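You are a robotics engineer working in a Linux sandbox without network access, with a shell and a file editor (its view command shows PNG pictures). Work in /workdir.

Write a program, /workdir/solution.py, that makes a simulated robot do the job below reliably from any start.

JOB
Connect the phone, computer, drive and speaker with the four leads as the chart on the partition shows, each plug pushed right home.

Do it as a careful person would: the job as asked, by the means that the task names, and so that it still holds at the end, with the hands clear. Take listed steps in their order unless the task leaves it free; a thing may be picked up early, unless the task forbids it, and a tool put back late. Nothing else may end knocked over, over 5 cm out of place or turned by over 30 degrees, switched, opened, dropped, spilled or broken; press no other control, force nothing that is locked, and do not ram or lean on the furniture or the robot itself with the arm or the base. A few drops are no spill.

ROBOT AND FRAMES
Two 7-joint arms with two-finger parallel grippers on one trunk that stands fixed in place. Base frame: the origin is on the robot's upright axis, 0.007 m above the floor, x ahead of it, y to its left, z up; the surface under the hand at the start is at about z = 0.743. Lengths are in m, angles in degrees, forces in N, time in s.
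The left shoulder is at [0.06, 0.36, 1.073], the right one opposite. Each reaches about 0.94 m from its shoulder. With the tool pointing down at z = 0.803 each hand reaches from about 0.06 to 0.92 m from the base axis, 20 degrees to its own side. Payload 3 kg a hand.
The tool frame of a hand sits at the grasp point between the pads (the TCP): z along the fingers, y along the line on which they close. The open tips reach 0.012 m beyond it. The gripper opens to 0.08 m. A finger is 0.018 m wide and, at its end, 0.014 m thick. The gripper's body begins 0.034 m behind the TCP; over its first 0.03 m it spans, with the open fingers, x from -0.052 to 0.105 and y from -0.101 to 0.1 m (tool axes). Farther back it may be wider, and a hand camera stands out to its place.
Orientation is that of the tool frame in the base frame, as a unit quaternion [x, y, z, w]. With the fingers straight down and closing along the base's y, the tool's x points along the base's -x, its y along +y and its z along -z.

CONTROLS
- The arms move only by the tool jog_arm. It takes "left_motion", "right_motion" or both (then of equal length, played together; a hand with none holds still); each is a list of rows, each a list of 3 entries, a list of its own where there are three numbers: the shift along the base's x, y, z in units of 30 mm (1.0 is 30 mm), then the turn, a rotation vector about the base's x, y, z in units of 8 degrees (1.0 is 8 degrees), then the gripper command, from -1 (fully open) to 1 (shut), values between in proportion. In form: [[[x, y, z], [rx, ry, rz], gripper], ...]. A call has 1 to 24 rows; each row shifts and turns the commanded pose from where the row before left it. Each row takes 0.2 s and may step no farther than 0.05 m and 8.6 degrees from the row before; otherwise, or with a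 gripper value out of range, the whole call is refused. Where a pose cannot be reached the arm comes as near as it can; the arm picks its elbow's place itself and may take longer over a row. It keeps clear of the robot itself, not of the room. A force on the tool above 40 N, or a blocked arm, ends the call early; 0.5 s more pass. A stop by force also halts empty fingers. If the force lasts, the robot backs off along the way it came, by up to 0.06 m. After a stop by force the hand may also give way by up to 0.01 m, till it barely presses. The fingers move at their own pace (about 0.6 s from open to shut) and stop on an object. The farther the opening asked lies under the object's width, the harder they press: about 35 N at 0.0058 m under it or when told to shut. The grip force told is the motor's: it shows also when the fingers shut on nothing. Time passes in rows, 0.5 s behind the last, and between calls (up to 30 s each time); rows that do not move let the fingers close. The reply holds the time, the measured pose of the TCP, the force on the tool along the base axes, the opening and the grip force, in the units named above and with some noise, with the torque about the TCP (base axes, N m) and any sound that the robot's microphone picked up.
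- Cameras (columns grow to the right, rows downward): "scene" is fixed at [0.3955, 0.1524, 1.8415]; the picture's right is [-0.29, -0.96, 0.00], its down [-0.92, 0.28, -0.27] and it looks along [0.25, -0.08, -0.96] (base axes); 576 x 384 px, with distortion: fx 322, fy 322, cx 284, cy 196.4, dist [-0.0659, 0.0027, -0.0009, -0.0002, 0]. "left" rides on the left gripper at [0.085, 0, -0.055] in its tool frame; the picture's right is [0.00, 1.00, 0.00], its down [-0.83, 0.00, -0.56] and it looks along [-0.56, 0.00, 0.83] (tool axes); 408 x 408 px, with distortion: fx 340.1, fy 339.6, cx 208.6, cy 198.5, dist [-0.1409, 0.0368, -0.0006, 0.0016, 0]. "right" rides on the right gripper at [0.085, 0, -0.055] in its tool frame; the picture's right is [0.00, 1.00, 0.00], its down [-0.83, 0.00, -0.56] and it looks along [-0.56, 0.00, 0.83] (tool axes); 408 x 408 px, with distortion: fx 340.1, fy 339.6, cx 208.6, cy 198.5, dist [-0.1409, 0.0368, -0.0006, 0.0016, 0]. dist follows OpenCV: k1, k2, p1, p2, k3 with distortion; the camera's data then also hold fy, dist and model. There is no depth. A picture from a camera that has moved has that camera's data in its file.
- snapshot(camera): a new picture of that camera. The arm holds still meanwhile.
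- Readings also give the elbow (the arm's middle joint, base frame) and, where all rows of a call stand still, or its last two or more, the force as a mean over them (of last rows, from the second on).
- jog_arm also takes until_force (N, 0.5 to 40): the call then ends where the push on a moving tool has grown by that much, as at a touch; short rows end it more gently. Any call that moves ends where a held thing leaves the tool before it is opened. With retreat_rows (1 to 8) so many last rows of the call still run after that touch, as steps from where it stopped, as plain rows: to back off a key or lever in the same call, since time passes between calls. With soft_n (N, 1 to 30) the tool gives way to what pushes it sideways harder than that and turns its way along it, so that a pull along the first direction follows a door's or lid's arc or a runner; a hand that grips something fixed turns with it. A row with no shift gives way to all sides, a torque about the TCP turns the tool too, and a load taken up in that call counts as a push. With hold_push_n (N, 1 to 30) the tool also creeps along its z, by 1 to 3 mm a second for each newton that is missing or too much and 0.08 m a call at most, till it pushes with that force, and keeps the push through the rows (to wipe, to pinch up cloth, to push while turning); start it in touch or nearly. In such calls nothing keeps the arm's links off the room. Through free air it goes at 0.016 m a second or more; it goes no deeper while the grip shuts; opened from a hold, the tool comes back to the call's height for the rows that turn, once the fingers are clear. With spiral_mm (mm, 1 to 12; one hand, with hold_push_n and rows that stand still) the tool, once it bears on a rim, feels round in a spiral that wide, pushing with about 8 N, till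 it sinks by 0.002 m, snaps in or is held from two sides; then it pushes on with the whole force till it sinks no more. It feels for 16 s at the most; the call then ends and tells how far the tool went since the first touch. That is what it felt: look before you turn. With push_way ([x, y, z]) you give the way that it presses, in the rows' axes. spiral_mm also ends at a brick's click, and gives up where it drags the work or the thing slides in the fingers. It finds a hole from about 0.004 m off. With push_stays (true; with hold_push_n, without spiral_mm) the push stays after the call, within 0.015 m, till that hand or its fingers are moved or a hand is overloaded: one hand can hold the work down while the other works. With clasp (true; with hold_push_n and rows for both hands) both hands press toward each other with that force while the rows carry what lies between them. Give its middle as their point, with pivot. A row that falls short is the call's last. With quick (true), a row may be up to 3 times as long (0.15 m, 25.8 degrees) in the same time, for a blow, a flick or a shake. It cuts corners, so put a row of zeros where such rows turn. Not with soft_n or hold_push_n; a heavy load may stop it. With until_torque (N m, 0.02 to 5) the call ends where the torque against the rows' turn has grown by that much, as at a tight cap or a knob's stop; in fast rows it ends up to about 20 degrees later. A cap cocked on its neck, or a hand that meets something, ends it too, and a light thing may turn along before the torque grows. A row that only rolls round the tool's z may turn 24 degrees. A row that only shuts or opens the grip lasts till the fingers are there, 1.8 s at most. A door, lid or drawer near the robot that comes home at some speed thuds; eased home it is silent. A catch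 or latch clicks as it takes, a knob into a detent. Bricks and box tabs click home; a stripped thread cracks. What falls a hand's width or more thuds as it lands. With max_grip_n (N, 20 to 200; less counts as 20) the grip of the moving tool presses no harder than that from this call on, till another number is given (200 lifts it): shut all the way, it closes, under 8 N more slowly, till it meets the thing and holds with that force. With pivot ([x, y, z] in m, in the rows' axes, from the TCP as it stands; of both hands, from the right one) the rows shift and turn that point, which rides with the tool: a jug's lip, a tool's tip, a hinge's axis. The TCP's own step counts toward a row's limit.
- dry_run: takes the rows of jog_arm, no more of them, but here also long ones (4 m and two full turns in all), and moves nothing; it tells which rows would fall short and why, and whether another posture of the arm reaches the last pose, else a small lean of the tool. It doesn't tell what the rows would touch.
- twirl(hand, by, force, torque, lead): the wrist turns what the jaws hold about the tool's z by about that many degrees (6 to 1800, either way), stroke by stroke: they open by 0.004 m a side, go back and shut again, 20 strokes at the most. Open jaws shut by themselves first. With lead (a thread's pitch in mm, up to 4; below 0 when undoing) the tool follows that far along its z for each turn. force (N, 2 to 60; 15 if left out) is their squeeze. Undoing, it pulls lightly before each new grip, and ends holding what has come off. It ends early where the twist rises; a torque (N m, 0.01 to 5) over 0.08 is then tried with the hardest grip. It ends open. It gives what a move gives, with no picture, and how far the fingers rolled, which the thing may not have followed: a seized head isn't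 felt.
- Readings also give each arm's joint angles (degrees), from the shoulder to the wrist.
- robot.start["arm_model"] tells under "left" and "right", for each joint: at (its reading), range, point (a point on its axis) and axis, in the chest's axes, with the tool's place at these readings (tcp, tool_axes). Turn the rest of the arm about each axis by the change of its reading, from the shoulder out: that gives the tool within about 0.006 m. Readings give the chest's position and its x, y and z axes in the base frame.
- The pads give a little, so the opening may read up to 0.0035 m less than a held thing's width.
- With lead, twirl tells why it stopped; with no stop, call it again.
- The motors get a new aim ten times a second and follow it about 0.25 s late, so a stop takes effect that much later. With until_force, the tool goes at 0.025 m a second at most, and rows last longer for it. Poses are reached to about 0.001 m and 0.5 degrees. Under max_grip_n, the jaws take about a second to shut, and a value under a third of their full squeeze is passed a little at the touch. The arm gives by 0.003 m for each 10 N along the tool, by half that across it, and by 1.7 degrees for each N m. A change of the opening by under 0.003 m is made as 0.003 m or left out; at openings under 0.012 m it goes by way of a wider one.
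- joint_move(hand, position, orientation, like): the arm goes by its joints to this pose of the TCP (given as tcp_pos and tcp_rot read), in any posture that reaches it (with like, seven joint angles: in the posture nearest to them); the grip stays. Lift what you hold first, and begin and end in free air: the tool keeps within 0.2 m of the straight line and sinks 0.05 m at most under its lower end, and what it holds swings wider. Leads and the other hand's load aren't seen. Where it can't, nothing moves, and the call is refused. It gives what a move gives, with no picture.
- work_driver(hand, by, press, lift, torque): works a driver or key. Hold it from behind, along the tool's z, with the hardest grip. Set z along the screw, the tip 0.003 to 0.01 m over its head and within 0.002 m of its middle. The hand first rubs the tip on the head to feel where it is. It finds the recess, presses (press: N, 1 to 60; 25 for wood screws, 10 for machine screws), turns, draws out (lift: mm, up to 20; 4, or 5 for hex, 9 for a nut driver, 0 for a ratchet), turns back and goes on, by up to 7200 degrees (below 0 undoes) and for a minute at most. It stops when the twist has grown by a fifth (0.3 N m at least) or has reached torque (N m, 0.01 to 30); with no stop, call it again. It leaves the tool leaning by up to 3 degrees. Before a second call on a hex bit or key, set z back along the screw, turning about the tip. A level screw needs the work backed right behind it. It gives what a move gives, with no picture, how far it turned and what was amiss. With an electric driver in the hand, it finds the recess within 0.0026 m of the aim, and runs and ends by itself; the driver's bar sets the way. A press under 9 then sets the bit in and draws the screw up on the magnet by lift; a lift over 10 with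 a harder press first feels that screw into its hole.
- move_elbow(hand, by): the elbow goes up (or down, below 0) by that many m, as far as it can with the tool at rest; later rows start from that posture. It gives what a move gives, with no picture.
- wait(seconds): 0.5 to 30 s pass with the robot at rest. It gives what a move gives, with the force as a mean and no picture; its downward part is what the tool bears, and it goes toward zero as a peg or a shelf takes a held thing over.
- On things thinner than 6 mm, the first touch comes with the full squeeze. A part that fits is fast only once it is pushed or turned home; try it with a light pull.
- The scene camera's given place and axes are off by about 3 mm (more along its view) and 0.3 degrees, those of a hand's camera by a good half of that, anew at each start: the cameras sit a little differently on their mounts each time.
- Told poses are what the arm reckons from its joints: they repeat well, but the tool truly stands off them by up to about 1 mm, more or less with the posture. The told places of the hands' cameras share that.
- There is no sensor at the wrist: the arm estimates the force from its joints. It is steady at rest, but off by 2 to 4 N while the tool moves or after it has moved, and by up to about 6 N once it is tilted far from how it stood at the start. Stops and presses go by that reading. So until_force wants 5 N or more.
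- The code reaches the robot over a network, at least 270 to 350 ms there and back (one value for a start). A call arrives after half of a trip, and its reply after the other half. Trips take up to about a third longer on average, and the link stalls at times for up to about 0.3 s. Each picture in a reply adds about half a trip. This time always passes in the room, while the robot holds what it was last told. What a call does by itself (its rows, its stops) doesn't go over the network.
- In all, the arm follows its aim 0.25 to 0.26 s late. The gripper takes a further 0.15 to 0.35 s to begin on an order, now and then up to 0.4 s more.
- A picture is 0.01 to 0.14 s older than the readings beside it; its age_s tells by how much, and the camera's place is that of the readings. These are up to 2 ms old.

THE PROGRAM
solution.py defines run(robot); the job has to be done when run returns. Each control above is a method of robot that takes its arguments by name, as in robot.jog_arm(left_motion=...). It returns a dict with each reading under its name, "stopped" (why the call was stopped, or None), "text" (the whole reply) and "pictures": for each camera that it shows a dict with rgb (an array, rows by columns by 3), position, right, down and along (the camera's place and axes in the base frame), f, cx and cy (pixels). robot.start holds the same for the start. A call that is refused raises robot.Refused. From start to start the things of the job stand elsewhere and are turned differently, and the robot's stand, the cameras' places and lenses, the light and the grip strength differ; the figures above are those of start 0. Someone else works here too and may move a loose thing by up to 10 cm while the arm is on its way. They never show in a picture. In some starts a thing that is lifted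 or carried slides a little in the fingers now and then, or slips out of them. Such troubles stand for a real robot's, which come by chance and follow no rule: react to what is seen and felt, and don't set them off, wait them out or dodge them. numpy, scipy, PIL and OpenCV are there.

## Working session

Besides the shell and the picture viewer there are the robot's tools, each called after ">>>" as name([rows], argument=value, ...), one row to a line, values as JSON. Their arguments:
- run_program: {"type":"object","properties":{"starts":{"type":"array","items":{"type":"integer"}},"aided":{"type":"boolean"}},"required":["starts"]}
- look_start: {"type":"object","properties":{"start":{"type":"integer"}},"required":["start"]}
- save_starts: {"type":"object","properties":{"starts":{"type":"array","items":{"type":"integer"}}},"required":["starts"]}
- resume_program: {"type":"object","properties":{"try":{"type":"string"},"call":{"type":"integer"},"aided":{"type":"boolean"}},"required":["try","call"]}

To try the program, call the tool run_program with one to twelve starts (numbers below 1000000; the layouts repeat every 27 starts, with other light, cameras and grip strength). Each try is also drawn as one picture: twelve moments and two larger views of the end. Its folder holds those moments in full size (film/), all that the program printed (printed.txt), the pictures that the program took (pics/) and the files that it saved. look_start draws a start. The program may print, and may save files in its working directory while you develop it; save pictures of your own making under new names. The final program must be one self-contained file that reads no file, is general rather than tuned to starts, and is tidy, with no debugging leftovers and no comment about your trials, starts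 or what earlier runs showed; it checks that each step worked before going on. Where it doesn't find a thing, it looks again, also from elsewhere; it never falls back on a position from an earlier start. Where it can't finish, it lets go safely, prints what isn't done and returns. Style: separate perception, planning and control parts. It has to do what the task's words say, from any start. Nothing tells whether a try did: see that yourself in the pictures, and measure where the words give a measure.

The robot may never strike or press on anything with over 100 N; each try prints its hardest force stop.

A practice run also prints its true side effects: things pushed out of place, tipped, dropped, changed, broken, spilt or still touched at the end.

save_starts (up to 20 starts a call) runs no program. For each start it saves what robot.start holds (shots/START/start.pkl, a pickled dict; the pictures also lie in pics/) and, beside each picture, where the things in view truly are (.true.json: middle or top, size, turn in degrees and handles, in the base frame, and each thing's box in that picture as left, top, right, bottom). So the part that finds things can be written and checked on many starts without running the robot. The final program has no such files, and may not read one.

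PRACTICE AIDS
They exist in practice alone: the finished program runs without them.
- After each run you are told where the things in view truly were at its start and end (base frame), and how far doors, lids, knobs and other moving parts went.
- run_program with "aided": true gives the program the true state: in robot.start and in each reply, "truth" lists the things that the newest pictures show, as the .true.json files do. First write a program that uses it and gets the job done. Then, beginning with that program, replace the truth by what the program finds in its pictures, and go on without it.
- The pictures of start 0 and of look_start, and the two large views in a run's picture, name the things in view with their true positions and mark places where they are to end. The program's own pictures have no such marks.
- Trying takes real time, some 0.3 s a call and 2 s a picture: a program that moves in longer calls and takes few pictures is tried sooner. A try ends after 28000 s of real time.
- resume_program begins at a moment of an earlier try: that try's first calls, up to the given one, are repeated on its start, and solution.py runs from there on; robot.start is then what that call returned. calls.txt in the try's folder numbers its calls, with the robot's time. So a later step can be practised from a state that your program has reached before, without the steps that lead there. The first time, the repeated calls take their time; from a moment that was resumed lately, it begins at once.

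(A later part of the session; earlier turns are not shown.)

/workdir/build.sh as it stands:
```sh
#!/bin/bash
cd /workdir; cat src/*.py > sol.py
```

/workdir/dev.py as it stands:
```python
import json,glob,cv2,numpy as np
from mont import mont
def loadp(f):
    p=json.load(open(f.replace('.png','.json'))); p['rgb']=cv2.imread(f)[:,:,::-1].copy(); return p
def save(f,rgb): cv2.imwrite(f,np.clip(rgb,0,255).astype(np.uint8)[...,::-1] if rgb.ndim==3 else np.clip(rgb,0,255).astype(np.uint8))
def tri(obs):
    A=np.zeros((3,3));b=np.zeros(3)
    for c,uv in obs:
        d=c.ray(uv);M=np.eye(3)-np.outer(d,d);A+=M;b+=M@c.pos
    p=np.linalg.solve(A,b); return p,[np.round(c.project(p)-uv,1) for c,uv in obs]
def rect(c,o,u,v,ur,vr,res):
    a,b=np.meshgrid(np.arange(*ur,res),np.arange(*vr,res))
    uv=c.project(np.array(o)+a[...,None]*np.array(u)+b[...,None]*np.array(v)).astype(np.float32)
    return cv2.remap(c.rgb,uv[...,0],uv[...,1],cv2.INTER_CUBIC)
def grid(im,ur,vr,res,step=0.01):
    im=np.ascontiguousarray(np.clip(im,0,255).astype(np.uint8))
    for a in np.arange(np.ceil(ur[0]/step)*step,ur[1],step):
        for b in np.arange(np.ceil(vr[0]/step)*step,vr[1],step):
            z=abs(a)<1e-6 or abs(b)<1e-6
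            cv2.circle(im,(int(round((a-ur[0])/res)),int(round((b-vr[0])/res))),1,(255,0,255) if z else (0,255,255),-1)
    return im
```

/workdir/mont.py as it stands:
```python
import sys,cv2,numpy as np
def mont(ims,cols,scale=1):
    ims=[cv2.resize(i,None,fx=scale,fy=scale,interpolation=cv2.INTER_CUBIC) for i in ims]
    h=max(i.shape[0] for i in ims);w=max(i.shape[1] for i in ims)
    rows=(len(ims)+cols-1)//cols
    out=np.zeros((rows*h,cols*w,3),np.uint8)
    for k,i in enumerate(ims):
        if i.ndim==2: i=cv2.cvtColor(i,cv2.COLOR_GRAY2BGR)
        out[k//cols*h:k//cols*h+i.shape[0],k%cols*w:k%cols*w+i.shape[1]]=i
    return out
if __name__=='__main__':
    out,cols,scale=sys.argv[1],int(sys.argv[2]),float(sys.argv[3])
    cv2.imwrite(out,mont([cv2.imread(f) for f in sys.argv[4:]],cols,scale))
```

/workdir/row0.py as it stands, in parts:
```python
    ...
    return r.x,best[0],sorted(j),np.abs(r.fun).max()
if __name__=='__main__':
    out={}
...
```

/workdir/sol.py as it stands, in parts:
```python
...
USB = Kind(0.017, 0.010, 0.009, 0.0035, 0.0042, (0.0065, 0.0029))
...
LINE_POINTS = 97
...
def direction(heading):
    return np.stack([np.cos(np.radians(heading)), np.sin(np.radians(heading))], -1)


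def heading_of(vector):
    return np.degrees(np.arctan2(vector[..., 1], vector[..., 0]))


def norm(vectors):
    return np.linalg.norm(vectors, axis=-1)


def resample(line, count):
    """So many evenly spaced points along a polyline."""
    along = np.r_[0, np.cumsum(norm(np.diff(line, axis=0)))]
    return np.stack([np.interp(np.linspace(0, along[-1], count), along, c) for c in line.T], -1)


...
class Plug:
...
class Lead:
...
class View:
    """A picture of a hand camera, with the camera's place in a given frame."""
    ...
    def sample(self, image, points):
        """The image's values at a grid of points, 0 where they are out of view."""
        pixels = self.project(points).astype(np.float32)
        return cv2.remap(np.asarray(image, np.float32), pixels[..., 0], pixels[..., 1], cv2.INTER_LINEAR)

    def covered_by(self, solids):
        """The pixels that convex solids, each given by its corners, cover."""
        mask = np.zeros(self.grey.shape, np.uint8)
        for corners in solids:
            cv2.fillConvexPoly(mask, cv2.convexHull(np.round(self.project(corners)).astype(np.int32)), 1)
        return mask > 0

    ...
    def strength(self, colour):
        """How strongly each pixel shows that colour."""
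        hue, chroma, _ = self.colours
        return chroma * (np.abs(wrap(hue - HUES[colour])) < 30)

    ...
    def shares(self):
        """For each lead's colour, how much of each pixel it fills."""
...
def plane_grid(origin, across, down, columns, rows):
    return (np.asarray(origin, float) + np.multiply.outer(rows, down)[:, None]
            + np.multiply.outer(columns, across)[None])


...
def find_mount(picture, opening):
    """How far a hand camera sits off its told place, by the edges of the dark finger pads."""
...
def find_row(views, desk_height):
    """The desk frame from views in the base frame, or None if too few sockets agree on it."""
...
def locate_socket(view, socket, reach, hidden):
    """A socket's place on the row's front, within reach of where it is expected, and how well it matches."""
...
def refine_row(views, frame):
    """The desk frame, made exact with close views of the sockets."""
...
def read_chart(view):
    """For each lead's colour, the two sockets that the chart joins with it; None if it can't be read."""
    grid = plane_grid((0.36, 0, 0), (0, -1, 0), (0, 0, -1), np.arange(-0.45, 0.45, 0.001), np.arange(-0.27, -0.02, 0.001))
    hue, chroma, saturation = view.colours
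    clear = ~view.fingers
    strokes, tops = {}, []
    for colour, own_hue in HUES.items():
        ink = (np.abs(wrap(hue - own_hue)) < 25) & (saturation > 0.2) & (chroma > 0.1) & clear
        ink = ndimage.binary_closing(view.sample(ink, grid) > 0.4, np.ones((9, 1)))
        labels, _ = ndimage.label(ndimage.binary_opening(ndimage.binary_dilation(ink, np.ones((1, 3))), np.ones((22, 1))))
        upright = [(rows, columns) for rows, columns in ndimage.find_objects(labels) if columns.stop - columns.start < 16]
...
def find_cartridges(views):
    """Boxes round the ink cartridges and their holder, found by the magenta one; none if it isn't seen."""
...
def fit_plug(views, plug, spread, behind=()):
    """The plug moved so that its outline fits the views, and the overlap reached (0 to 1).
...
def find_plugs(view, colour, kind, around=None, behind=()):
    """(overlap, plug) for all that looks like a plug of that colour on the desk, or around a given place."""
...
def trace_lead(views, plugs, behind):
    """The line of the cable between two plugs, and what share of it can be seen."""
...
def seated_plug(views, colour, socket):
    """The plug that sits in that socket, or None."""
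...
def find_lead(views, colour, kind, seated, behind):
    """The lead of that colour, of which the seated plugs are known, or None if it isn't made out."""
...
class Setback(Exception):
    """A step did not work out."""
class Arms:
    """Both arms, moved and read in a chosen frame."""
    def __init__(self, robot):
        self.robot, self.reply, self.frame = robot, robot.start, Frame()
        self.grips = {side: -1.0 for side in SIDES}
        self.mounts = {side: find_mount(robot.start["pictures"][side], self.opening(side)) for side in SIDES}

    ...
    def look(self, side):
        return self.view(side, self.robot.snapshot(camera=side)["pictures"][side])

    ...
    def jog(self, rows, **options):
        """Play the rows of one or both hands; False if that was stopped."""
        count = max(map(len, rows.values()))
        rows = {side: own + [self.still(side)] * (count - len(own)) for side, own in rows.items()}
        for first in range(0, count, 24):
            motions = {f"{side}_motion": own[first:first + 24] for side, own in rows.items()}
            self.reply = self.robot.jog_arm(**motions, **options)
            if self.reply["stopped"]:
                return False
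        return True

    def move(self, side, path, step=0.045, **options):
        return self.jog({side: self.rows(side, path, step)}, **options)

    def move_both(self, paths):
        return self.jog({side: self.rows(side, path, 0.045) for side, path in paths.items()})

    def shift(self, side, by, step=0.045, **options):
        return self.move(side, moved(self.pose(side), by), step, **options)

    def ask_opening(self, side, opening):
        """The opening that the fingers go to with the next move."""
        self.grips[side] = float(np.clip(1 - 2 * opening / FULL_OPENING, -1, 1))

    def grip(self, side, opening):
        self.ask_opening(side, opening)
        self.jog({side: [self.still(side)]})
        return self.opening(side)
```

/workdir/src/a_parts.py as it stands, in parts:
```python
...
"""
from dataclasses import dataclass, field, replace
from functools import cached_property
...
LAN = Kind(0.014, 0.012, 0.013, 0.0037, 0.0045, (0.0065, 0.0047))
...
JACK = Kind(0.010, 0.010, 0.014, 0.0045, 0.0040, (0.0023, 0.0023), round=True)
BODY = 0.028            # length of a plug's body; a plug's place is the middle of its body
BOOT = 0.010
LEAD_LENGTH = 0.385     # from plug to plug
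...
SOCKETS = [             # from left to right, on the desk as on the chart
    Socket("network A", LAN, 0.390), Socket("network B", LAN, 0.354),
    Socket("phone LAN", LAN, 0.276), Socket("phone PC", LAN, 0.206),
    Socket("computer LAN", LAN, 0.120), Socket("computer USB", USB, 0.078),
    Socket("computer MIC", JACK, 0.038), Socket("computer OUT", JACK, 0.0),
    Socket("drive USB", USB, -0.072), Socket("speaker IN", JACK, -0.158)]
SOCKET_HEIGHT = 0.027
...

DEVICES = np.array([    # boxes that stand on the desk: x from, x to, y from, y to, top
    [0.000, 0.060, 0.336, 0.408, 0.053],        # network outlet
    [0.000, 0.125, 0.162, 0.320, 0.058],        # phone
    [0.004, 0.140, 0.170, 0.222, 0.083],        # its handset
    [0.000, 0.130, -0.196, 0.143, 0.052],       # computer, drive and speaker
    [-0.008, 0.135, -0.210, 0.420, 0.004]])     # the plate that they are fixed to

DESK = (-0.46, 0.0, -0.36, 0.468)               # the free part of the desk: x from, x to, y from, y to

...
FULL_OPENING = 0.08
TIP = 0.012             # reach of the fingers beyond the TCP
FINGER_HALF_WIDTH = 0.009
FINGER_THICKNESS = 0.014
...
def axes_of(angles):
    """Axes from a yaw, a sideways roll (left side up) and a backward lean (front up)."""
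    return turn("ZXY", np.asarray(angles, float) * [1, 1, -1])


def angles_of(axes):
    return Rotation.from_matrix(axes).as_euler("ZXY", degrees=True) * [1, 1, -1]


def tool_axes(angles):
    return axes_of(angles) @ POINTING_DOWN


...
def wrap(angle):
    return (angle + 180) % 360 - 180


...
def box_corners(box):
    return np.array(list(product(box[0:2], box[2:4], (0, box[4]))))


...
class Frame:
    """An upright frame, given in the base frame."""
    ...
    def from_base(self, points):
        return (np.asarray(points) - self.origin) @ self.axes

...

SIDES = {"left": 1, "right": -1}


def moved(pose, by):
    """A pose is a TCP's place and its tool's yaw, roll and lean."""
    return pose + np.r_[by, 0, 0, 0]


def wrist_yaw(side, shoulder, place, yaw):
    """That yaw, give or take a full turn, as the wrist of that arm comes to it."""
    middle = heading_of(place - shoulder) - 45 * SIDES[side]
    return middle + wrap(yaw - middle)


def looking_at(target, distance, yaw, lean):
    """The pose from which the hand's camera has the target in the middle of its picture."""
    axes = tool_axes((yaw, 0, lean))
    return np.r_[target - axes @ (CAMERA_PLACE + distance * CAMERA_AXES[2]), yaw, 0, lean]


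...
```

View /workdir/tmp/m.png

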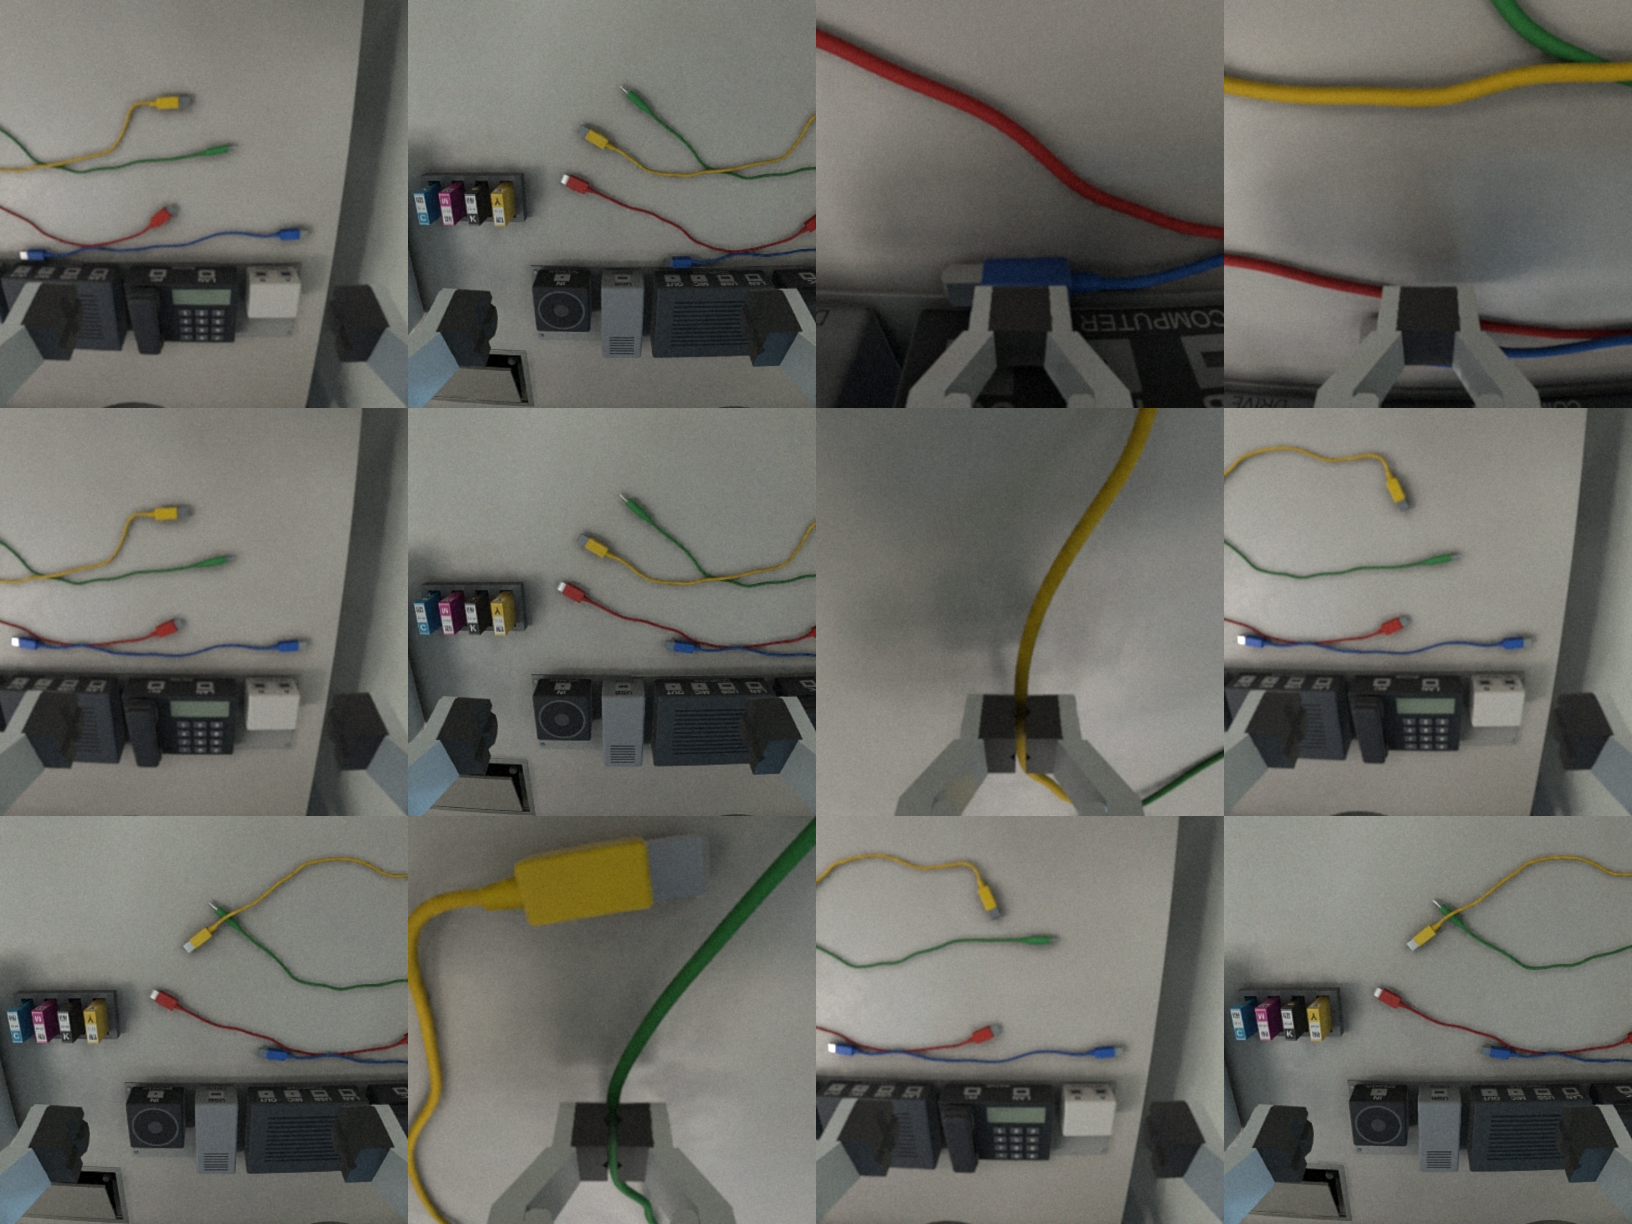

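```bash
cd /workdir && cat > src/d1_rod.py <<'E'


# ======================================================================================
# Planning
# ======================================================================================

# ---- how a lead moves ----------------------------------------------------------------

LINKS = 16
STIFFNESS = 1.0e-3      # a cable's bending stiffness over its friction on the desk, in m^3
PLUG_DRAG = 0.10        # a plug drags like so many m of cable


def forecast(lead, link, motions, steps=10):
    """The lines in which a lead will lie once that link of it is moved by (x, y, yaw) and let go.

    The lead is taken for a springy chain that drags on the desk.  A motion's fourth entry tells
    whether the link then stays where it is, as in a socket.
    """
    nodes = resample(lead.line[:, :2], LINKS + 1)
    lengths, angles = norm(np.diff(nodes, axis=0)), np.unwrap(np.radians(heading_of(np.diff(nodes, axis=0))))
    first = np.r_[nodes[0], angles]
    bend = np.diff(np.eye(LINKS + 2)[2:], axis=0)
    spring = bend.T @ bend * STIFFNESS / lengths.mean()
    before = np.tri(LINKS + 1, LINKS, -1)
    index = np.arange(LINKS + 1)
    friction = lengths.mean() + PLUG_DRAG * (index % LINKS == 0)
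    gripped, fixed = np.abs(index - link - 0.5) < 1, np.zeros(LINKS + 1, bool)
    for plug, end in zip(lead.plugs, (0, LINKS)):
        if plug.socket:
            fixed |= np.abs(index - end) < 2
            friction[np.abs(index - end) < 5] = 0.001
    lifted = np.where(np.abs(index - link - 0.5) < 4, 0.001, friction)

    def places(state):
        links = lengths[:, None] * direction(np.degrees(state[:, 2:]))
        return state[:, None, :2] + before @ links, links

    def settle(state, anchors, held, drag, rounds):
        for done in range(rounds):
            points, links = places(state)
            slide = norm(points - anchors) + (0.001 if done else 0.02)
            weights = np.repeat(np.where(held, 3000.0, drag / slide)[..., None], 2, -1)
            pull = weights * (anchors - points)
            pull[..., 0] -= 200 * np.maximum(points[..., 0] + 0.012, 0)
            weights[..., 0] += 200 * (points[..., 0] > -0.012)
            swing = (links[..., ::-1] * [-1, 1]).transpose(0, 2, 1)[:, None] * before[:, None]
            slope = np.concatenate([np.broadcast_to(np.eye(2), (*swing.shape[:3], 2)), swing], -1)
            slope = slope.reshape(len(state), -1, LINKS + 2).transpose(0, 2, 1)
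            curvature = (slope * weights.reshape(len(state), 1, -1)) @ slope.transpose(0, 2, 1) + spring
            push = slope @ pull.reshape(len(state), -1, 1) - ((state - first) @ spring)[..., None]
            change = np.linalg.solve(curvature + 0.005 * np.eye(LINKS + 2), push)[..., 0]
            state = state + change / np.maximum(np.abs(change).max(1, keepdims=True) / 0.4, 1)
        return state

    state = np.tile(first, (len(motions), 1))
    for part in np.linspace(0, 1, steps + 1)[1:]:
        anchors = places(state)[0]
        middle = nodes[gripped].mean(0) + part * motions[:, :2]
        half = lengths[link] / 2 * direction(np.degrees(angles[link]) + part * motions[:, 2])
        anchors[:, link], anchors[:, link + 1] = middle - half, middle + half
        state = settle(state, anchors, gripped | fixed, lifted, 4)
    stays = motions[:, 3:] > 0
    state = settle(state, places(state)[0], gripped & stays | fixed, np.where(stays, lifted, friction), 8)
    spread = np.array([np.interp(np.linspace(0, LINKS, LINE_POINTS), index, unit) for unit in np.eye(LINKS + 1)])
    return np.dstack([spread.T @ places(state)[0], np.tile(lead.line[:, 2], (len(state), 1))])
E
./build.sh; cat > t_rod.py <<'E'
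import sol,pickle,time
from sol import *
from dev import *
H=pickle.load(open('runs/011_start1/data.pkl','rb'))
cases=[(H[1]['yellow'],H[2]['yellow'],8,(-.16,0,0,0)),(H[2]['green'],H[3]['green'],5,(-.08,0,0,0))]
def pred(c):
    a,b,l,m=c; P=Plug('red',USB,np.zeros(6)); q=forecast(Lead([P,P],a),l,np.array([m]))[0]
    return q,min(norm(q-b).mean(),norm(q-b[::-1]).mean())
for S in (2e-4,5e-4,1e-3,2e-3,4e-3):
    o=''
    for P in (.0,.03,.1,.2,.4):
        sol.STIFFNESS=S;sol.PLUG_DRAG=P;o+=str([round(pred(c)[1]*1000) for c in cases])
    print(S,o)
t=time.time();P=Plug('red',USB,np.zeros(6));forecast(Lead([P,P],cases[0][0]),0,np.random.randn(500,4)*[.1,.1,30,1]);print(time.time()-t)
E
python3 t_rod.py
```

```text
0.0002 [17, 18][15, 18][14, 18][14, 18][13, 17]
0.0005 [9, 21][10, 20][10, 19][11, 18][12, 17]
0.001 [15, 27][9, 25][6, 23][8, 21][10, 18]
0.002 [29, 31][22, 30][13, 27][6, 25][6, 23]
0.004 [41, 35][36, 33][26, 31][28, 27][17, 22]
0.1891169548034668
```

```bash
cd /workdir && sed -i 's/H\[3\]\[.green.\],5,/H[3]["green"],5 if H[2]["green"][0,1]>.1 else 10,/' t_rod.py && cat >> t_rod.py <<'E'
sol.STIFFNESS=1e-3;sol.PLUG_DRAG=.1
im=np.full((500,900,3),255,np.uint8)
px=lambda l:np.c_[(.5-l[:,1])*1000,-l[:,0]*1000+20].astype(np.int32)
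for c in cases:
    for l,k in zip((c[0],c[1],pred(c)[0]),((150,150,150),(0,0,0),(255,0,0))): cv2.polylines(im,[px(l)],False,k,2)
save('tmp/m.png',im)
E
python3 t_rod.py; tail -22 runs/011_start1/calls.txt | cut -c1-200
```

```text
0.0002 [17, 18][15, 18][14, 18][14, 18][13, 17]
0.0005 [9, 21][10, 20][10, 19][11, 18][12, 17]
0.001 [15, 27][9, 25][6, 23][8, 21][10, 18]
0.002 [29, 31][22, 30][13, 27][6, 25][6, 23]
0.004 [41, 35][36, 33][26, 31][28, 27][17, 22]
0.182908296585083
59 148.1 s snapshot
60 149.4 s jog_arm
61 150.9 s jog_arm
62 152.2 s jog_arm
63 156.4 s jog_arm
64 156.8 s snapshot
65 157.3 s snapshot
66 162.2 s jog_arm
67 168.1 s jog_arm
68 171.8 s jog_arm
69 172.9 s jog_arm
70 174.4 s jog_arm
71 175.5 s jog_arm
72 179.6 s jog_arm
73 180.1 s snapshot
74 181.3 s jog_arm
75 182.8 s jog_arm
76 184.2 s jog_arm
77 187.3 s jog_arm
78 187.8 s snapshot
79 188.3 s snapshot
80 192.9 s jog_arm
```

View /workdir/tmp/m.png

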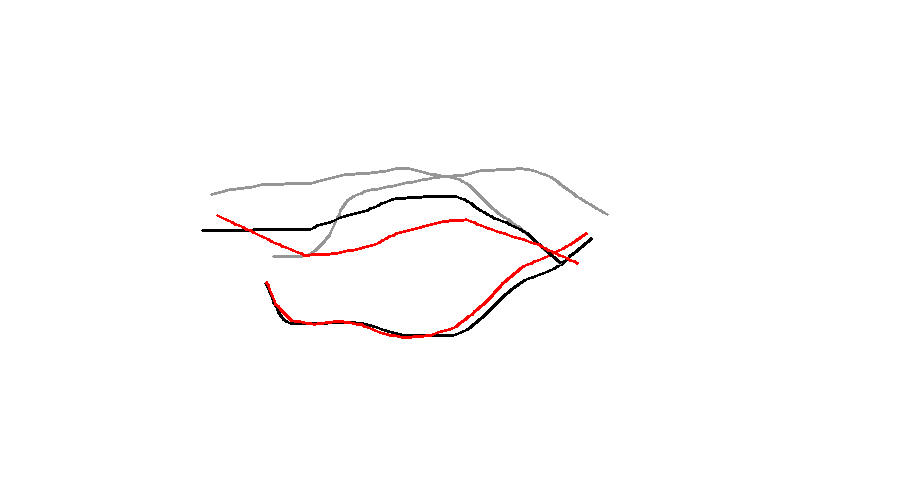

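```bash
cd /workdir && python3 - <<'E'
s=open('src/a_parts.py').read()
s=s.replace("""    [0.000, 0.060, 0.336, 0.408, 0.053],""","""    [0.000, 0.060, 0.336, 0.408, 0.052],""").replace("0.162, 0.320, 0.058]","0.162, 0.320, 0.057]")
s=s.replace("""    [-0.008, 0.135, -0.210, 0.420, 0.004]])     # the plate that they are fixed to""","""    [-1.000, 1.000, 0.535, 1.000, 1.000],       # the wall on the left
    [-0.140, 1.000, -1.000, -0.365, 0.130]])    # the printer""").replace("DEVICES = np.array([    #","FIXTURES = np.array([   #")
s=s.replace('''def wrist_yaw(''','''def carried(pose, start, end):
    """Where a pose goes that rides along with another from start to end."""
    change = axes_of(end[3:]) @ axes_of(start[3:]).T
    return np.r_[end[:3] + change @ (pose[:3] - start[:3]), angles_of(change @ axes_of(pose[3:]))]


def crossings(first, second):
    """Which segments of two polylines cross, seen from above."""
    def straddled(line, points):
        along, to = np.diff(line, axis=-2)[..., None, :], points[..., None, :, :] - line[..., :-1, None, :]
        return np.diff(along[..., 0] * to[..., 1] > along[..., 1] * to[..., 0])

    return straddled(first, second) & straddled(second, first).swapaxes(-1, -2)


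def wrist_yaw(''')
s=s.replace('SIDES = {"left": 1, "right": -1}\n','SIDES = {"left": 1, "right": -1}\nORIGIN = np.zeros(6)\n')
s+='''    under: set = field(default_factory=set)     # the colours of the leads that lie on it
'''
open('src/a_parts.py','w').write(s)
s=open('src/c_leads.py').read()
s+='''

def mark_layers(views, leads):
    """Note in each lead which others lie on it: at a crossing, the lower one's colour fades."""
    strengths = {colour: np.max([view.sample(view.strength(colour), lead.line[None])[0] for view in views], 0)
                 for colour, lead in leads.items()}
    kept = {colour: ndimage.minimum_filter1d(own, 5) / (np.median(own) + 1e-6) for colour, own in strengths.items()}
    for first, second in combinations(leads, 2):
        for i, j in np.argwhere(crossings(leads[first].line, leads[second].line)):
            lower, upper = (first, second) if kept[first][i] < kept[second][j] else (second, first)
            leads[lower].under.add(upper)
'''
open('src/c_leads.py','w').write(s)
E
cat > src/d2_plan.py <<'E'


# ---- where a hand fits and reaches ---------------------------------------------------

LEAN = 10               # of the hand against a plug that it is to put in
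STAND_OFF = 0.028       # of a plug's nose from its socket while the camera looks at both
STRIDE = (LINE_POINTS - 1) // LINKS


def hand_outline(opening):
    """Points on the lower side of a hand, in the tool frame."""
    fingers = [(x, side * (opening / 2 + y), z) for x in (-FINGER_HALF_WIDTH, FINGER_HALF_WIDTH) for side in (-1, 1)
               for y, z in ((FINGER_THICKNESS, TIP), (0.027, -0.035))]
    body = [(x, y, z) for x, z in ((-0.026, -0.065), (-0.019, -0.0365), (0.019, -0.0365), (0.026, -0.065))
            for y in np.linspace(-0.102, 0.102, 19 if z > -0.05 else 7)]
    extras = [(x, y, z) for x, z in ((-0.052, -0.05), (0.07, -0.036), (0.108, -0.036)) for y in (-0.025, 0, 0.025)]
    return np.array(fingers + body + extras)


def clearance(poses, opening, boxes):
    """How far the hand keeps from the boxes at each pose."""
    x, y, z = np.moveaxis(poses[:, :3, None] + tool_axes(poses[:, 3:]) @ hand_outline(opening).T, 1, 0).astype("f")
    return np.min([np.max([x0 - x, x - x1, y0 - y, y - y1, z - top], 0).min(1)
                   for x0, x1, y0, y1, top in boxes.tolist()], 0)


def finger_room(poses, opening, balls):
    """How far the fingers, and the gap between them, keep from balls given as (x, y, z, radius)."""
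    x, y, z = np.moveaxis((balls[..., :3] - poses[:, None, :3]) @ tool_axes(poses[:, 3:]), -1, 0)
    outside = np.abs(y) - opening / 2 - FINGER_THICKNESS - 0.45 * np.maximum(-0.005 - z, 0)
    return (np.maximum(np.abs(x) - FINGER_HALF_WIDTH, outside) - balls[..., 3]).min(1, initial=1)


def lead_balls(lines, kind):
    """Balls that fill a lead, from the tip of one nose to the other, for each of its lines."""
    ahead = np.arange(1, 7)[:, None] * (BODY / 2 + kind.nose - 0.004) / 6
    ends = [(lines[:, end, None], lines[:, end, None] - lines[:, inner, None]) for end, inner in ((0, 4), (-1, -5))]
    first, last = (place + ahead * way / norm(way)[..., None] for place, way in ends)
    radii = np.r_[[kind.width / 2] * 9, [kind.cable / 2] * (LINE_POINTS - 6), [kind.width / 2] * 9]
    return np.dstack([np.hstack([first[:, ::-1], lines, last]), np.tile(radii, (len(lines), 1))])


def strain(side, shoulder, poses):
    """Above 0 for poses that overstretch that arm, or turn its wrist too far."""
    along = tool_axes(poses[:, 3:])[:, :, 2]
    flange = poses[:, :3] - 0.207 * along - shoulder
    outward = flange - along * (flange * along).sum(1, keepdims=True)
    reach = norm(flange - 0.088 * outward / norm(outward)[:, None])
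    twist = SIDES[side] * (poses[:, 3] - heading_of(flange))
    inward_limit = 100 if side == "left" else 125       # turned in farther, the left elbow swings to the wall
    return np.max([(reach - 0.706) / 0.1, (0.25 - reach) / 0.1, (twist - 112) / 60, (-twist - inward_limit) / 60], 0)


def standing(tips, angles, opening):
    """Poses at which the middle of the finger tips is over these places, and their lowest corner on the desk."""
    roll, lean = np.sin(np.radians(np.abs(angles[:, 1:]))).T
    tips = np.c_[tips, (opening / 2 + FINGER_THICKNESS) * roll + FINGER_HALF_WIDTH * lean]
    return np.c_[tips - TIP * tool_axes(angles)[:, :, 2], angles]


def ramp(value, zero_at, one_at):
    return np.clip((value - zero_at) / (one_at - zero_at), 0, 1)


# ---- what to do next -----------------------------------------------------------------

@dataclass
class Grasp:
    side: str
    pose: np.ndarray
    opening: float
    risk: float


@dataclass
class Step:
    """Take a lead by one of its links, and put that plug into a socket or lay the lead down elsewhere."""
    colour: str
    link: int
    plug: Plug              # None for a hold on the cable
    grasp: Grasp
    target: np.ndarray
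    socket: Socket
    cost: float
    outcome: np.ndarray


class Planner:
    """Chooses the step after which the least work is left; costs count in steps."""

    def __init__(self, leads, wiring, boxes, shoulders, history):
        self.leads, self.wiring, self.shoulders, self.history = leads, wiring, shoulders, history
        seated = [plug.socket for lead in leads.values() for plug in lead.plugs if plug.socket]
        self.boxes = np.vstack([boxes] + [[-BODY - BOOT, 0, s.y - 0.009, s.y + 0.009, 0.034] for s in seated])
        self.balls = {colour: lead_balls(lead.line[None], wiring[colour][0].kind) for colour, lead in leads.items()}
        self.sockets = {}
        for colour, lead in leads.items():
            first, second = lead.plugs
            left, right = wiring[colour]
            swapped = first.socket is right or second.socket is left or (
                not first.socket and not second.socket and first.pose[1] < second.pose[1])
            self.sockets[colour] = (right, left) if swapped else (left, right)

    def swing(self, colour, socket, heading):
        """A plug's heading, counted so that turning it to 0 leaves the lead in an open loop."""
        outward = 90 if socket is self.wiring[colour][0] else -90
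        return outward + wrap(heading - outward)

    def approach(self, socket):
        x = -BODY / 2 - socket.kind.nose - STAND_OFF - 0.003
        return np.array([x, socket.y, SOCKET_HEIGHT + 0.008, 0, 0, LEAN])

    def sides_for(self, socket):
        home = moved(self.approach(socket), (STAND_OFF + socket.kind.nose + 0.004, 0, 0))
        strains = {side: strain(side, self.shoulders[side], home[None])[0] for side in SIDES}
        return [side for side in SIDES if strains[side] <= max(min(strains.values()), -0.05)]

    def setbacks_near(self, colour, places):
        return sum((norm(places[..., :2] - step.grasp.pose[:2]) < 0.02) * 1.0
                   for step, worked in self.history if step.colour == colour and not worked)

    def grasps(self, colour, link, yaw=None):
        """The best grasps of a lead's link, for each hand and way round; with yaw, those fit to plug it in."""
        lead, kind = self.leads[colour], self.wiring[colour][0].kind
        plug = {0: lead.plugs[0], LINKS - 1: lead.plugs[1]}.get(link)
        index = link * STRIDE + STRIDE // 2
        own = self.balls[colour][:, np.abs(np.arange(-6, LINE_POINTS + 6) - index) > 11]
        balls = np.hstack([own] + [balls for other, balls in self.balls.items() if other != colour])
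        if plug is None:
            place, heading = lead.line[index], heading_of(lead.line[index + 2] - lead.line[index - 2])
            width, highest = kind.cable, 0.0027
            choices = product((0,), (-20, 0, 20, 160, 180, 200), (0, -4, 4, -7, 7), (0, -12, 12))
        else:
            place, heading = plug.pose[:3], plug.pose[3]
            width, highest = kind.width, 0.004 if kind.round else 0.52 * kind.height
            rolls = (0, -4, 4, -7, 7, -10, 10, -12, 12, -14, 14)
            choices = (product((-0.001, -0.010, 0.009), (0, 180), rolls, (0, -15, 15)) if yaw is None
                       else product((-0.001, -0.005, 0.002), (0,), rolls, (LEAN, LEAN - 4)))
        choices = np.array(list(choices), float)
        best = {}
        for gap in (0.012, 0.006):
            poses = standing(place[:2] + choices[:, :1] * direction(heading), choices[:, 1:] + [heading, 0, 0], width + gap)
            room, clear = finger_room(poses, width + gap, balls), clearance(poses, width + gap, self.boxes)
            raised = ((width + gap) / 2 + FINGER_THICKNESS) * np.sin(np.radians(np.abs(poses[:, 4])))
            risks = (0.35 * ramp(room, 0.007, 0) + 2.5 * ramp(room, 0, -0.012) + 0.3 * ramp(clear, 0.007, 0.001)
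                     + 0.3 * (raised / highest) ** 2 + 0.1 * (gap < 0.01) + 12 * np.abs(choices[:, 0] - choices[0, 0])
                     + 0.2 * np.abs(np.sin(np.radians(choices[:, 1]))) + 0.08 * (choices[:, 3] != choices[0, 3])
                     + 0.8 * self.setbacks_near(colour, place) + 1.5 * ramp(place[2], 0.008, 0.025))
            for side, shoulder in self.shoulders.items():
                poses[:, 3] = wrist_yaw(side, shoulder, place, poses[:, 3]) if yaw is None else yaw
                strains = strain(side, shoulder, poses)
                own_risks = risks + 0.15 * ramp(strains, -0.4, 0)
                for i in np.flatnonzero((clear > 0.001) & (raised <= highest) & (strains < 0)):
                    way = (side, choices[i, 1] > 90)
                    if way not in best or own_risks[i] < best[way].risk:
                        best[way] = Grasp(side, poses[i].copy(), width + gap, own_risks[i])
        return list(best.values())

    def trouble(self, colour, socket, lines, balls):
        """The extra work before the plug at the start of these lines can go to its socket."""
        places, yaws = lines[:, 0, :2], self.swing(colour, socket, heading_of(lines[:, 0] - lines[:, 4]))
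        opening = socket.kind.width + 0.008
        level, rolled = (standing(places, np.c_[yaws, roll * np.sin(np.radians(yaws)), np.full(len(yaws), LEAN)], opening)
                         for roll in (0, -8))
        clear = np.maximum(clearance(level, opening, self.boxes), clearance(rolled, opening, self.boxes))
        strains = np.min([strain(side, self.shoulders[side], level) for side in self.sides_for(socket)], 0)
        room = 1
        for other in balls:
            room = np.minimum(room, finger_room(level, opening, other))
        total = (ramp(clear, 0.006, 0.001) + 0.6 * ramp(clear, 0.02, -0.04)
                 + ramp(strains, -0.2, 0) + 0.6 * ramp(strains, 0, 1.5)
                 + 0.7 * ramp(room, 0.004, -0.004) + 0.4 * ramp(room, 0.02, -0.015)
                 + 0.7 * self.setbacks_near(colour, places))
        return 1.4 * np.minimum(total, 0.6 + 0.4 * total)

    def hooks(self, places, socket, lines):
        """Whether the way from these places to a socket leads over those lines."""
        ways = np.stack(np.broadcast_arrays(places[..., :3], self.approach(socket)[:3]), -2)
        return crossings(ways, lines[..., ::STRIDE, :]).any((-1, -2))

    def work_left(self, moving, outcomes, plugged):
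        """The work left with the moving lead in each of those lines, and that plug of it home."""
        lines = {colour: outcomes if colour == moving else lead.line[None] for colour, lead in self.leads.items()}
        balls = {**self.balls, moving: lead_balls(outcomes, self.wiring[moving][0].kind)}
        loose = {colour: [end for end, plug in enumerate(lead.plugs) if not plug.socket and plug is not plugged]
                 for colour, lead in self.leads.items()}
        work = np.zeros(len(outcomes))
        for colour, lead in self.leads.items():
            others = [other for other in lines if other != colour]
            for end in loose[colour]:
                own = lines[colour][:, ::-1] if end else lines[colour]
                work += 1 + self.trouble(colour, self.sockets[colour][end], own, [balls[other] for other in others])
            for other in others if loose[colour] else ():
                count = crossings(lines[colour][:, ::STRIDE], lines[other][:, ::STRIDE]).sum((1, 2))
                under = count > (0 if other in lead.under else np.inf if other != moving
                                 else int(colour in self.leads[moving].under))
                work += under * (0.7 - 0.25 * len(loose[other]))
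                for end in loose[colour]:
                    hooked = self.hooks(lines[colour][:, -end], self.sockets[colour][end], lines[other])
                    work += under * hooked * (0.9 - 0.35 * len(loose[other]))
        return work

    def upset(self, colour, link, motions, outcomes):
        """The risk that moving a lead so drags others along, strains it or takes it off the desk."""
        lead = self.leads[colour]
        ways = np.stack(np.broadcast_arrays(lead.line[::2 * STRIDE], outcomes[:, ::2 * STRIDE]), -2)
        x, y = outcomes[..., 0], outcomes[..., 1]
        risk = (3 * ramp(y.max(1), max(DESK[3] - 0.07, lead.line[:, 1].max()), DESK[3] + 0.03)
                + 3 * ramp(x.min(1), DESK[0] + 0.07, DESK[0] - 0.03) + 3 * ramp(y.min(1), DESK[2] + 0.1, DESK[2]))
        for other, lying in self.leads.items():
            if other != colour and not all(plug.socket for plug in lying.plugs):
                risk += 0.3 * (other in lead.under) + 0.6 * crossings(ways, lying.line[::STRIDE]).any((2, 3)).mean(1)
        for plug, line, links in zip(lead.plugs, (lead.line, lead.line[::-1]), (link, LINKS - 1 - link)):
            if plug.socket:
                near, far = line[links * STRIDE, :2], line[(links + 1) * STRIDE, :2]
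                held = (near + far) / 2 + motions[:, :2] - 0.03 * direction(heading_of(far - near) + motions[:, 2])
                slack = (links + 0.5) * LEAD_LENGTH / LINKS - 0.07 - norm(held - plug.points([-0.04, 0, 0])[:2])
                risk += ramp(slack, 0.03, 0.01) + 100 * (slack < 0.005)
        return risk + 0.5 * norm(motions[:, :2]) + np.abs(motions[:, 2]) / 1500

    def connections(self, colour):
        lead = self.leads[colour]
        for plug, socket, link in zip(lead.plugs, self.sockets[colour], (0, LINKS - 1)):
            yaw = self.swing(colour, socket, plug.pose[3])
            grasps = [] if plug.socket else [g for g in self.grasps(colour, link, yaw) if g.side in self.sides_for(socket)]
            if grasps:
                grasp = min(grasps, key=lambda grasp: grasp.risk)
                way = Plug.seated(colour, socket).points([-0.012, 0, 0]) - plug.points([-0.012, 0, 0])
                motions = np.array([[*way[:2], -yaw, 1]])
                outcomes = forecast(lead, link, motions)
                cost = (1 + grasp.risk + self.upset(colour, link, motions, outcomes) + self.work_left(colour, outcomes, plug)
                        + 2 * sum(self.hooks(plug.pose, socket, self.leads[other].line) for other in lead.under))
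                yield Step(colour, link, plug, grasp, self.approach(socket), socket, cost[0], outcomes[0])

    def shifts(self, colour):
        lead = self.leads[colour]
        motions = np.array([(*far * direction(way), yaw, 0) for far in (0.04, 0.08, 0.14, 0.21, 0.29)
                            for way in range(0, 360, 30) for yaw in (0, -35, 35, -75, 75)])
        others = np.hstack([balls if other != colour else balls[:, :0] for other, balls in self.balls.items()])
        weariness = 0.15 * sum(step.colour == colour and not step.socket for step, _ in self.history[-6:])
        for links, plug in (([0], lead.plugs[0]), ([2, 3, 4], None), ([5, 6, 7], None), ([8, 9, 10], None),
                            ([13, 12, 11], None), ([LINKS - 1], lead.plugs[1])):
            if plug and plug.socket:
                continue
            link, grasps = min(((link, self.grasps(colour, link)) for link in links),
                               key=lambda choice: round(min((grasp.risk for grasp in choice[1]), default=99), 1))
            if not grasps:
                continue
            middle = lead.line[link * STRIDE + STRIDE // 2]
            targets, risks = [], []
            for grasp in grasps:
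                tip = grasp.pose[:3] + TIP * tool_axes(grasp.pose[3:])[:, 2] - middle
                tips = middle[:2] + motions[:, :2] + norm(tip[:2]) * direction(heading_of(tip) + motions[:, 2])
                poses = standing(tips, grasp.pose[3:] * [1, 0, 1] + motions[:, 2:3] * [1, 0, 0], grasp.opening)
                fits = ((strain(grasp.side, self.shoulders[grasp.side], poses) < 0) & (tips[:, 0] < -0.04)
                        & (tips[:, 0] > DESK[0] + 0.04) & (tips[:, 1] < DESK[3] - 0.04)
                        & (clearance(poses, grasp.opening, self.boxes) > 0.004))
                crowded = 0.5 * ramp(finger_room(poses, grasp.opening, others), 0.008, 0)
                targets.append(poses)
                risks.append(np.where(fits, grasp.risk + crowded, np.inf))
            possible = np.flatnonzero(np.isfinite(np.min(risks, 0)))
            if len(possible):
                outcomes = forecast(lead, link, motions[possible])
                costs = (1 + weariness + 0.15 * (plug is None) + np.min(risks, 0)[possible]
                         + self.upset(colour, link, motions[possible], outcomes) + self.work_left(colour, outcomes, None))
                best = possible[np.argmin(costs)]
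                choice = np.argmin(risks, 0)[best]
                yield Step(colour, link, plug, grasps[choice], targets[choice][best], None, costs.min(),
                           outcomes[np.argmin(costs)])

    def next_step(self):
        steps = [step for colour, lead in self.leads.items() if not all(plug.socket for plug in lead.plugs)
                 for step in (*self.connections(colour), *self.shifts(colour))]
        return min(steps, key=lambda step: step.cost, default=None)

    def carry_height(self, colour, start, end, opening):
        """The lowest height at which the TCP can go from one pose to another over the other things."""
        poses = np.linspace(start, end, 30)
        height = max(start[2], end[2]) + 0.012
        for other, balls in self.balls.items():
            if other != colour:
                near = norm(balls[0, :, None, :2] - poses[:, :2]).min(1) < 0.05
                height = max(height, balls[0, near, 2:].sum(1).max(initial=0) + TIP + 0.016)
        poses[:, 2] = height
        while clearance(poses, opening, self.boxes).min() < 0.005 and poses[0, 2] < 0.075:
            poses[:, 2] += 0.005
        return poses[0, 2]
E
cat > src/f_job.py <<'E'


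class Job:
    def __init__(self, robot):
        self.arms = Arms(robot)
        self.wiring = {}
        self.home = set()       # the sockets whose plugs were felt to go home
        self.history = []       # the steps taken, and whether they worked
        self.cartridges = np.zeros((0, 5))

    # ---- looking ---------------------------------------------------------------------

    def look_from(self, poses):
        for side in poses:
            self.arms.ask_opening(side, FULL_OPENING)
        self.arms.move_both(poses)
        return [self.arms.look(side) for side in poses]

    def find_desk(self):
        arms = self.arms
        views = [arms.view(side, arms.robot.start["pictures"][side]) for side in SIDES]
        for ahead, aside in ((0.72, 0.1), (0.64, 0.0), (0.80, 0.2), (0.72, -0.1), (0.72, 0.25)):
            frame = find_row(views, DESK_HEIGHT)
            if frame:
                arms.frame = frame
                frame = refine_row(self.look_from({side: looking_at((0, y, SOCKET_HEIGHT), 0.24, 0, 8)
                                                   for side, y in zip(SIDES, (0.29, -0.04))}), frame)
            arms.frame = frame or Frame()
            if frame:
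                return
            views = self.look_from({side: looking_at((ahead, aside + 0.17 * sign, DESK_HEIGHT), 0.38, 0, 0)
                                    for side, sign in SIDES.items()})
        raise Setback("the sockets weren't found")

    def study_chart(self):
        for (distance, y), side in product(((0.55, -0.02), (0.50, 0.03), (0.62, -0.07)), ("right", "left")):
            target = np.array([CHART_X, y, 0.15])
            self.travel(side, looking_at(target, distance, heading_of(target - self.arms.shoulder(side)), 38))
            self.wiring = read_chart(self.arms.look(side)) or {}
            self.arms.move(side, self.rest(side))
            if self.wiring:
                return
        raise Setback("the chart couldn't be read")

    def hiding(self):
        return [box_corners(box) for box in self.cartridges[:1]]

    def survey(self):
        """The leads as they lie now; one that isn't made out is looked for from other places."""
        leads = {}
        for x, y, distance, lean in ((-0.11, 0.10, 0.47, -15), (-0.16, 0.04, 0.45, -32), (-0.15, 0.17, 0.42, -5)):
            views = self.look_from({side: looking_at((x, y + 0.18 * sign, 0), distance, 0, lean)
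                                    for side, sign in SIDES.items()})
            cartridges = find_cartridges(views[::-1])
            if len(cartridges) and not (leads and len(self.cartridges)):
                self.cartridges = cartridges
            for colour, sockets in self.wiring.items():
                if colour not in leads:
                    seated = [plug for socket in sockets if (plug := seated_plug(views, colour, socket))]
                    lead = find_lead(views, colour, sockets[0].kind, seated, self.hiding())
                    if lead:
                        leads[colour] = lead
                        self.home -= set(sockets) - {plug.socket for plug in seated}
            note("survey", views=views, leads=leads)
            if len(leads) == len(self.wiring):
                break
        mark_layers(views, leads)
        return leads

    # ---- moving ----------------------------------------------------------------------

    def rest(self, side):
        return np.r_[self.arms.shoulder(side) + [0.30, -0.02 * SIDES[side], 0.05], 0, 0, 0]

    def travel(self, side, pose):
        """Take a hand to a pose in free air, and the other one out of its way."""
        other, = set(SIDES) - {side}
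        above = np.r_[pose[:2], max(pose[2], 0.18), pose[3:]]
        self.arms.move_both({side: [above, pose], other: self.rest(other)})

    def ease(self, side, path, step=0.012, force=10):
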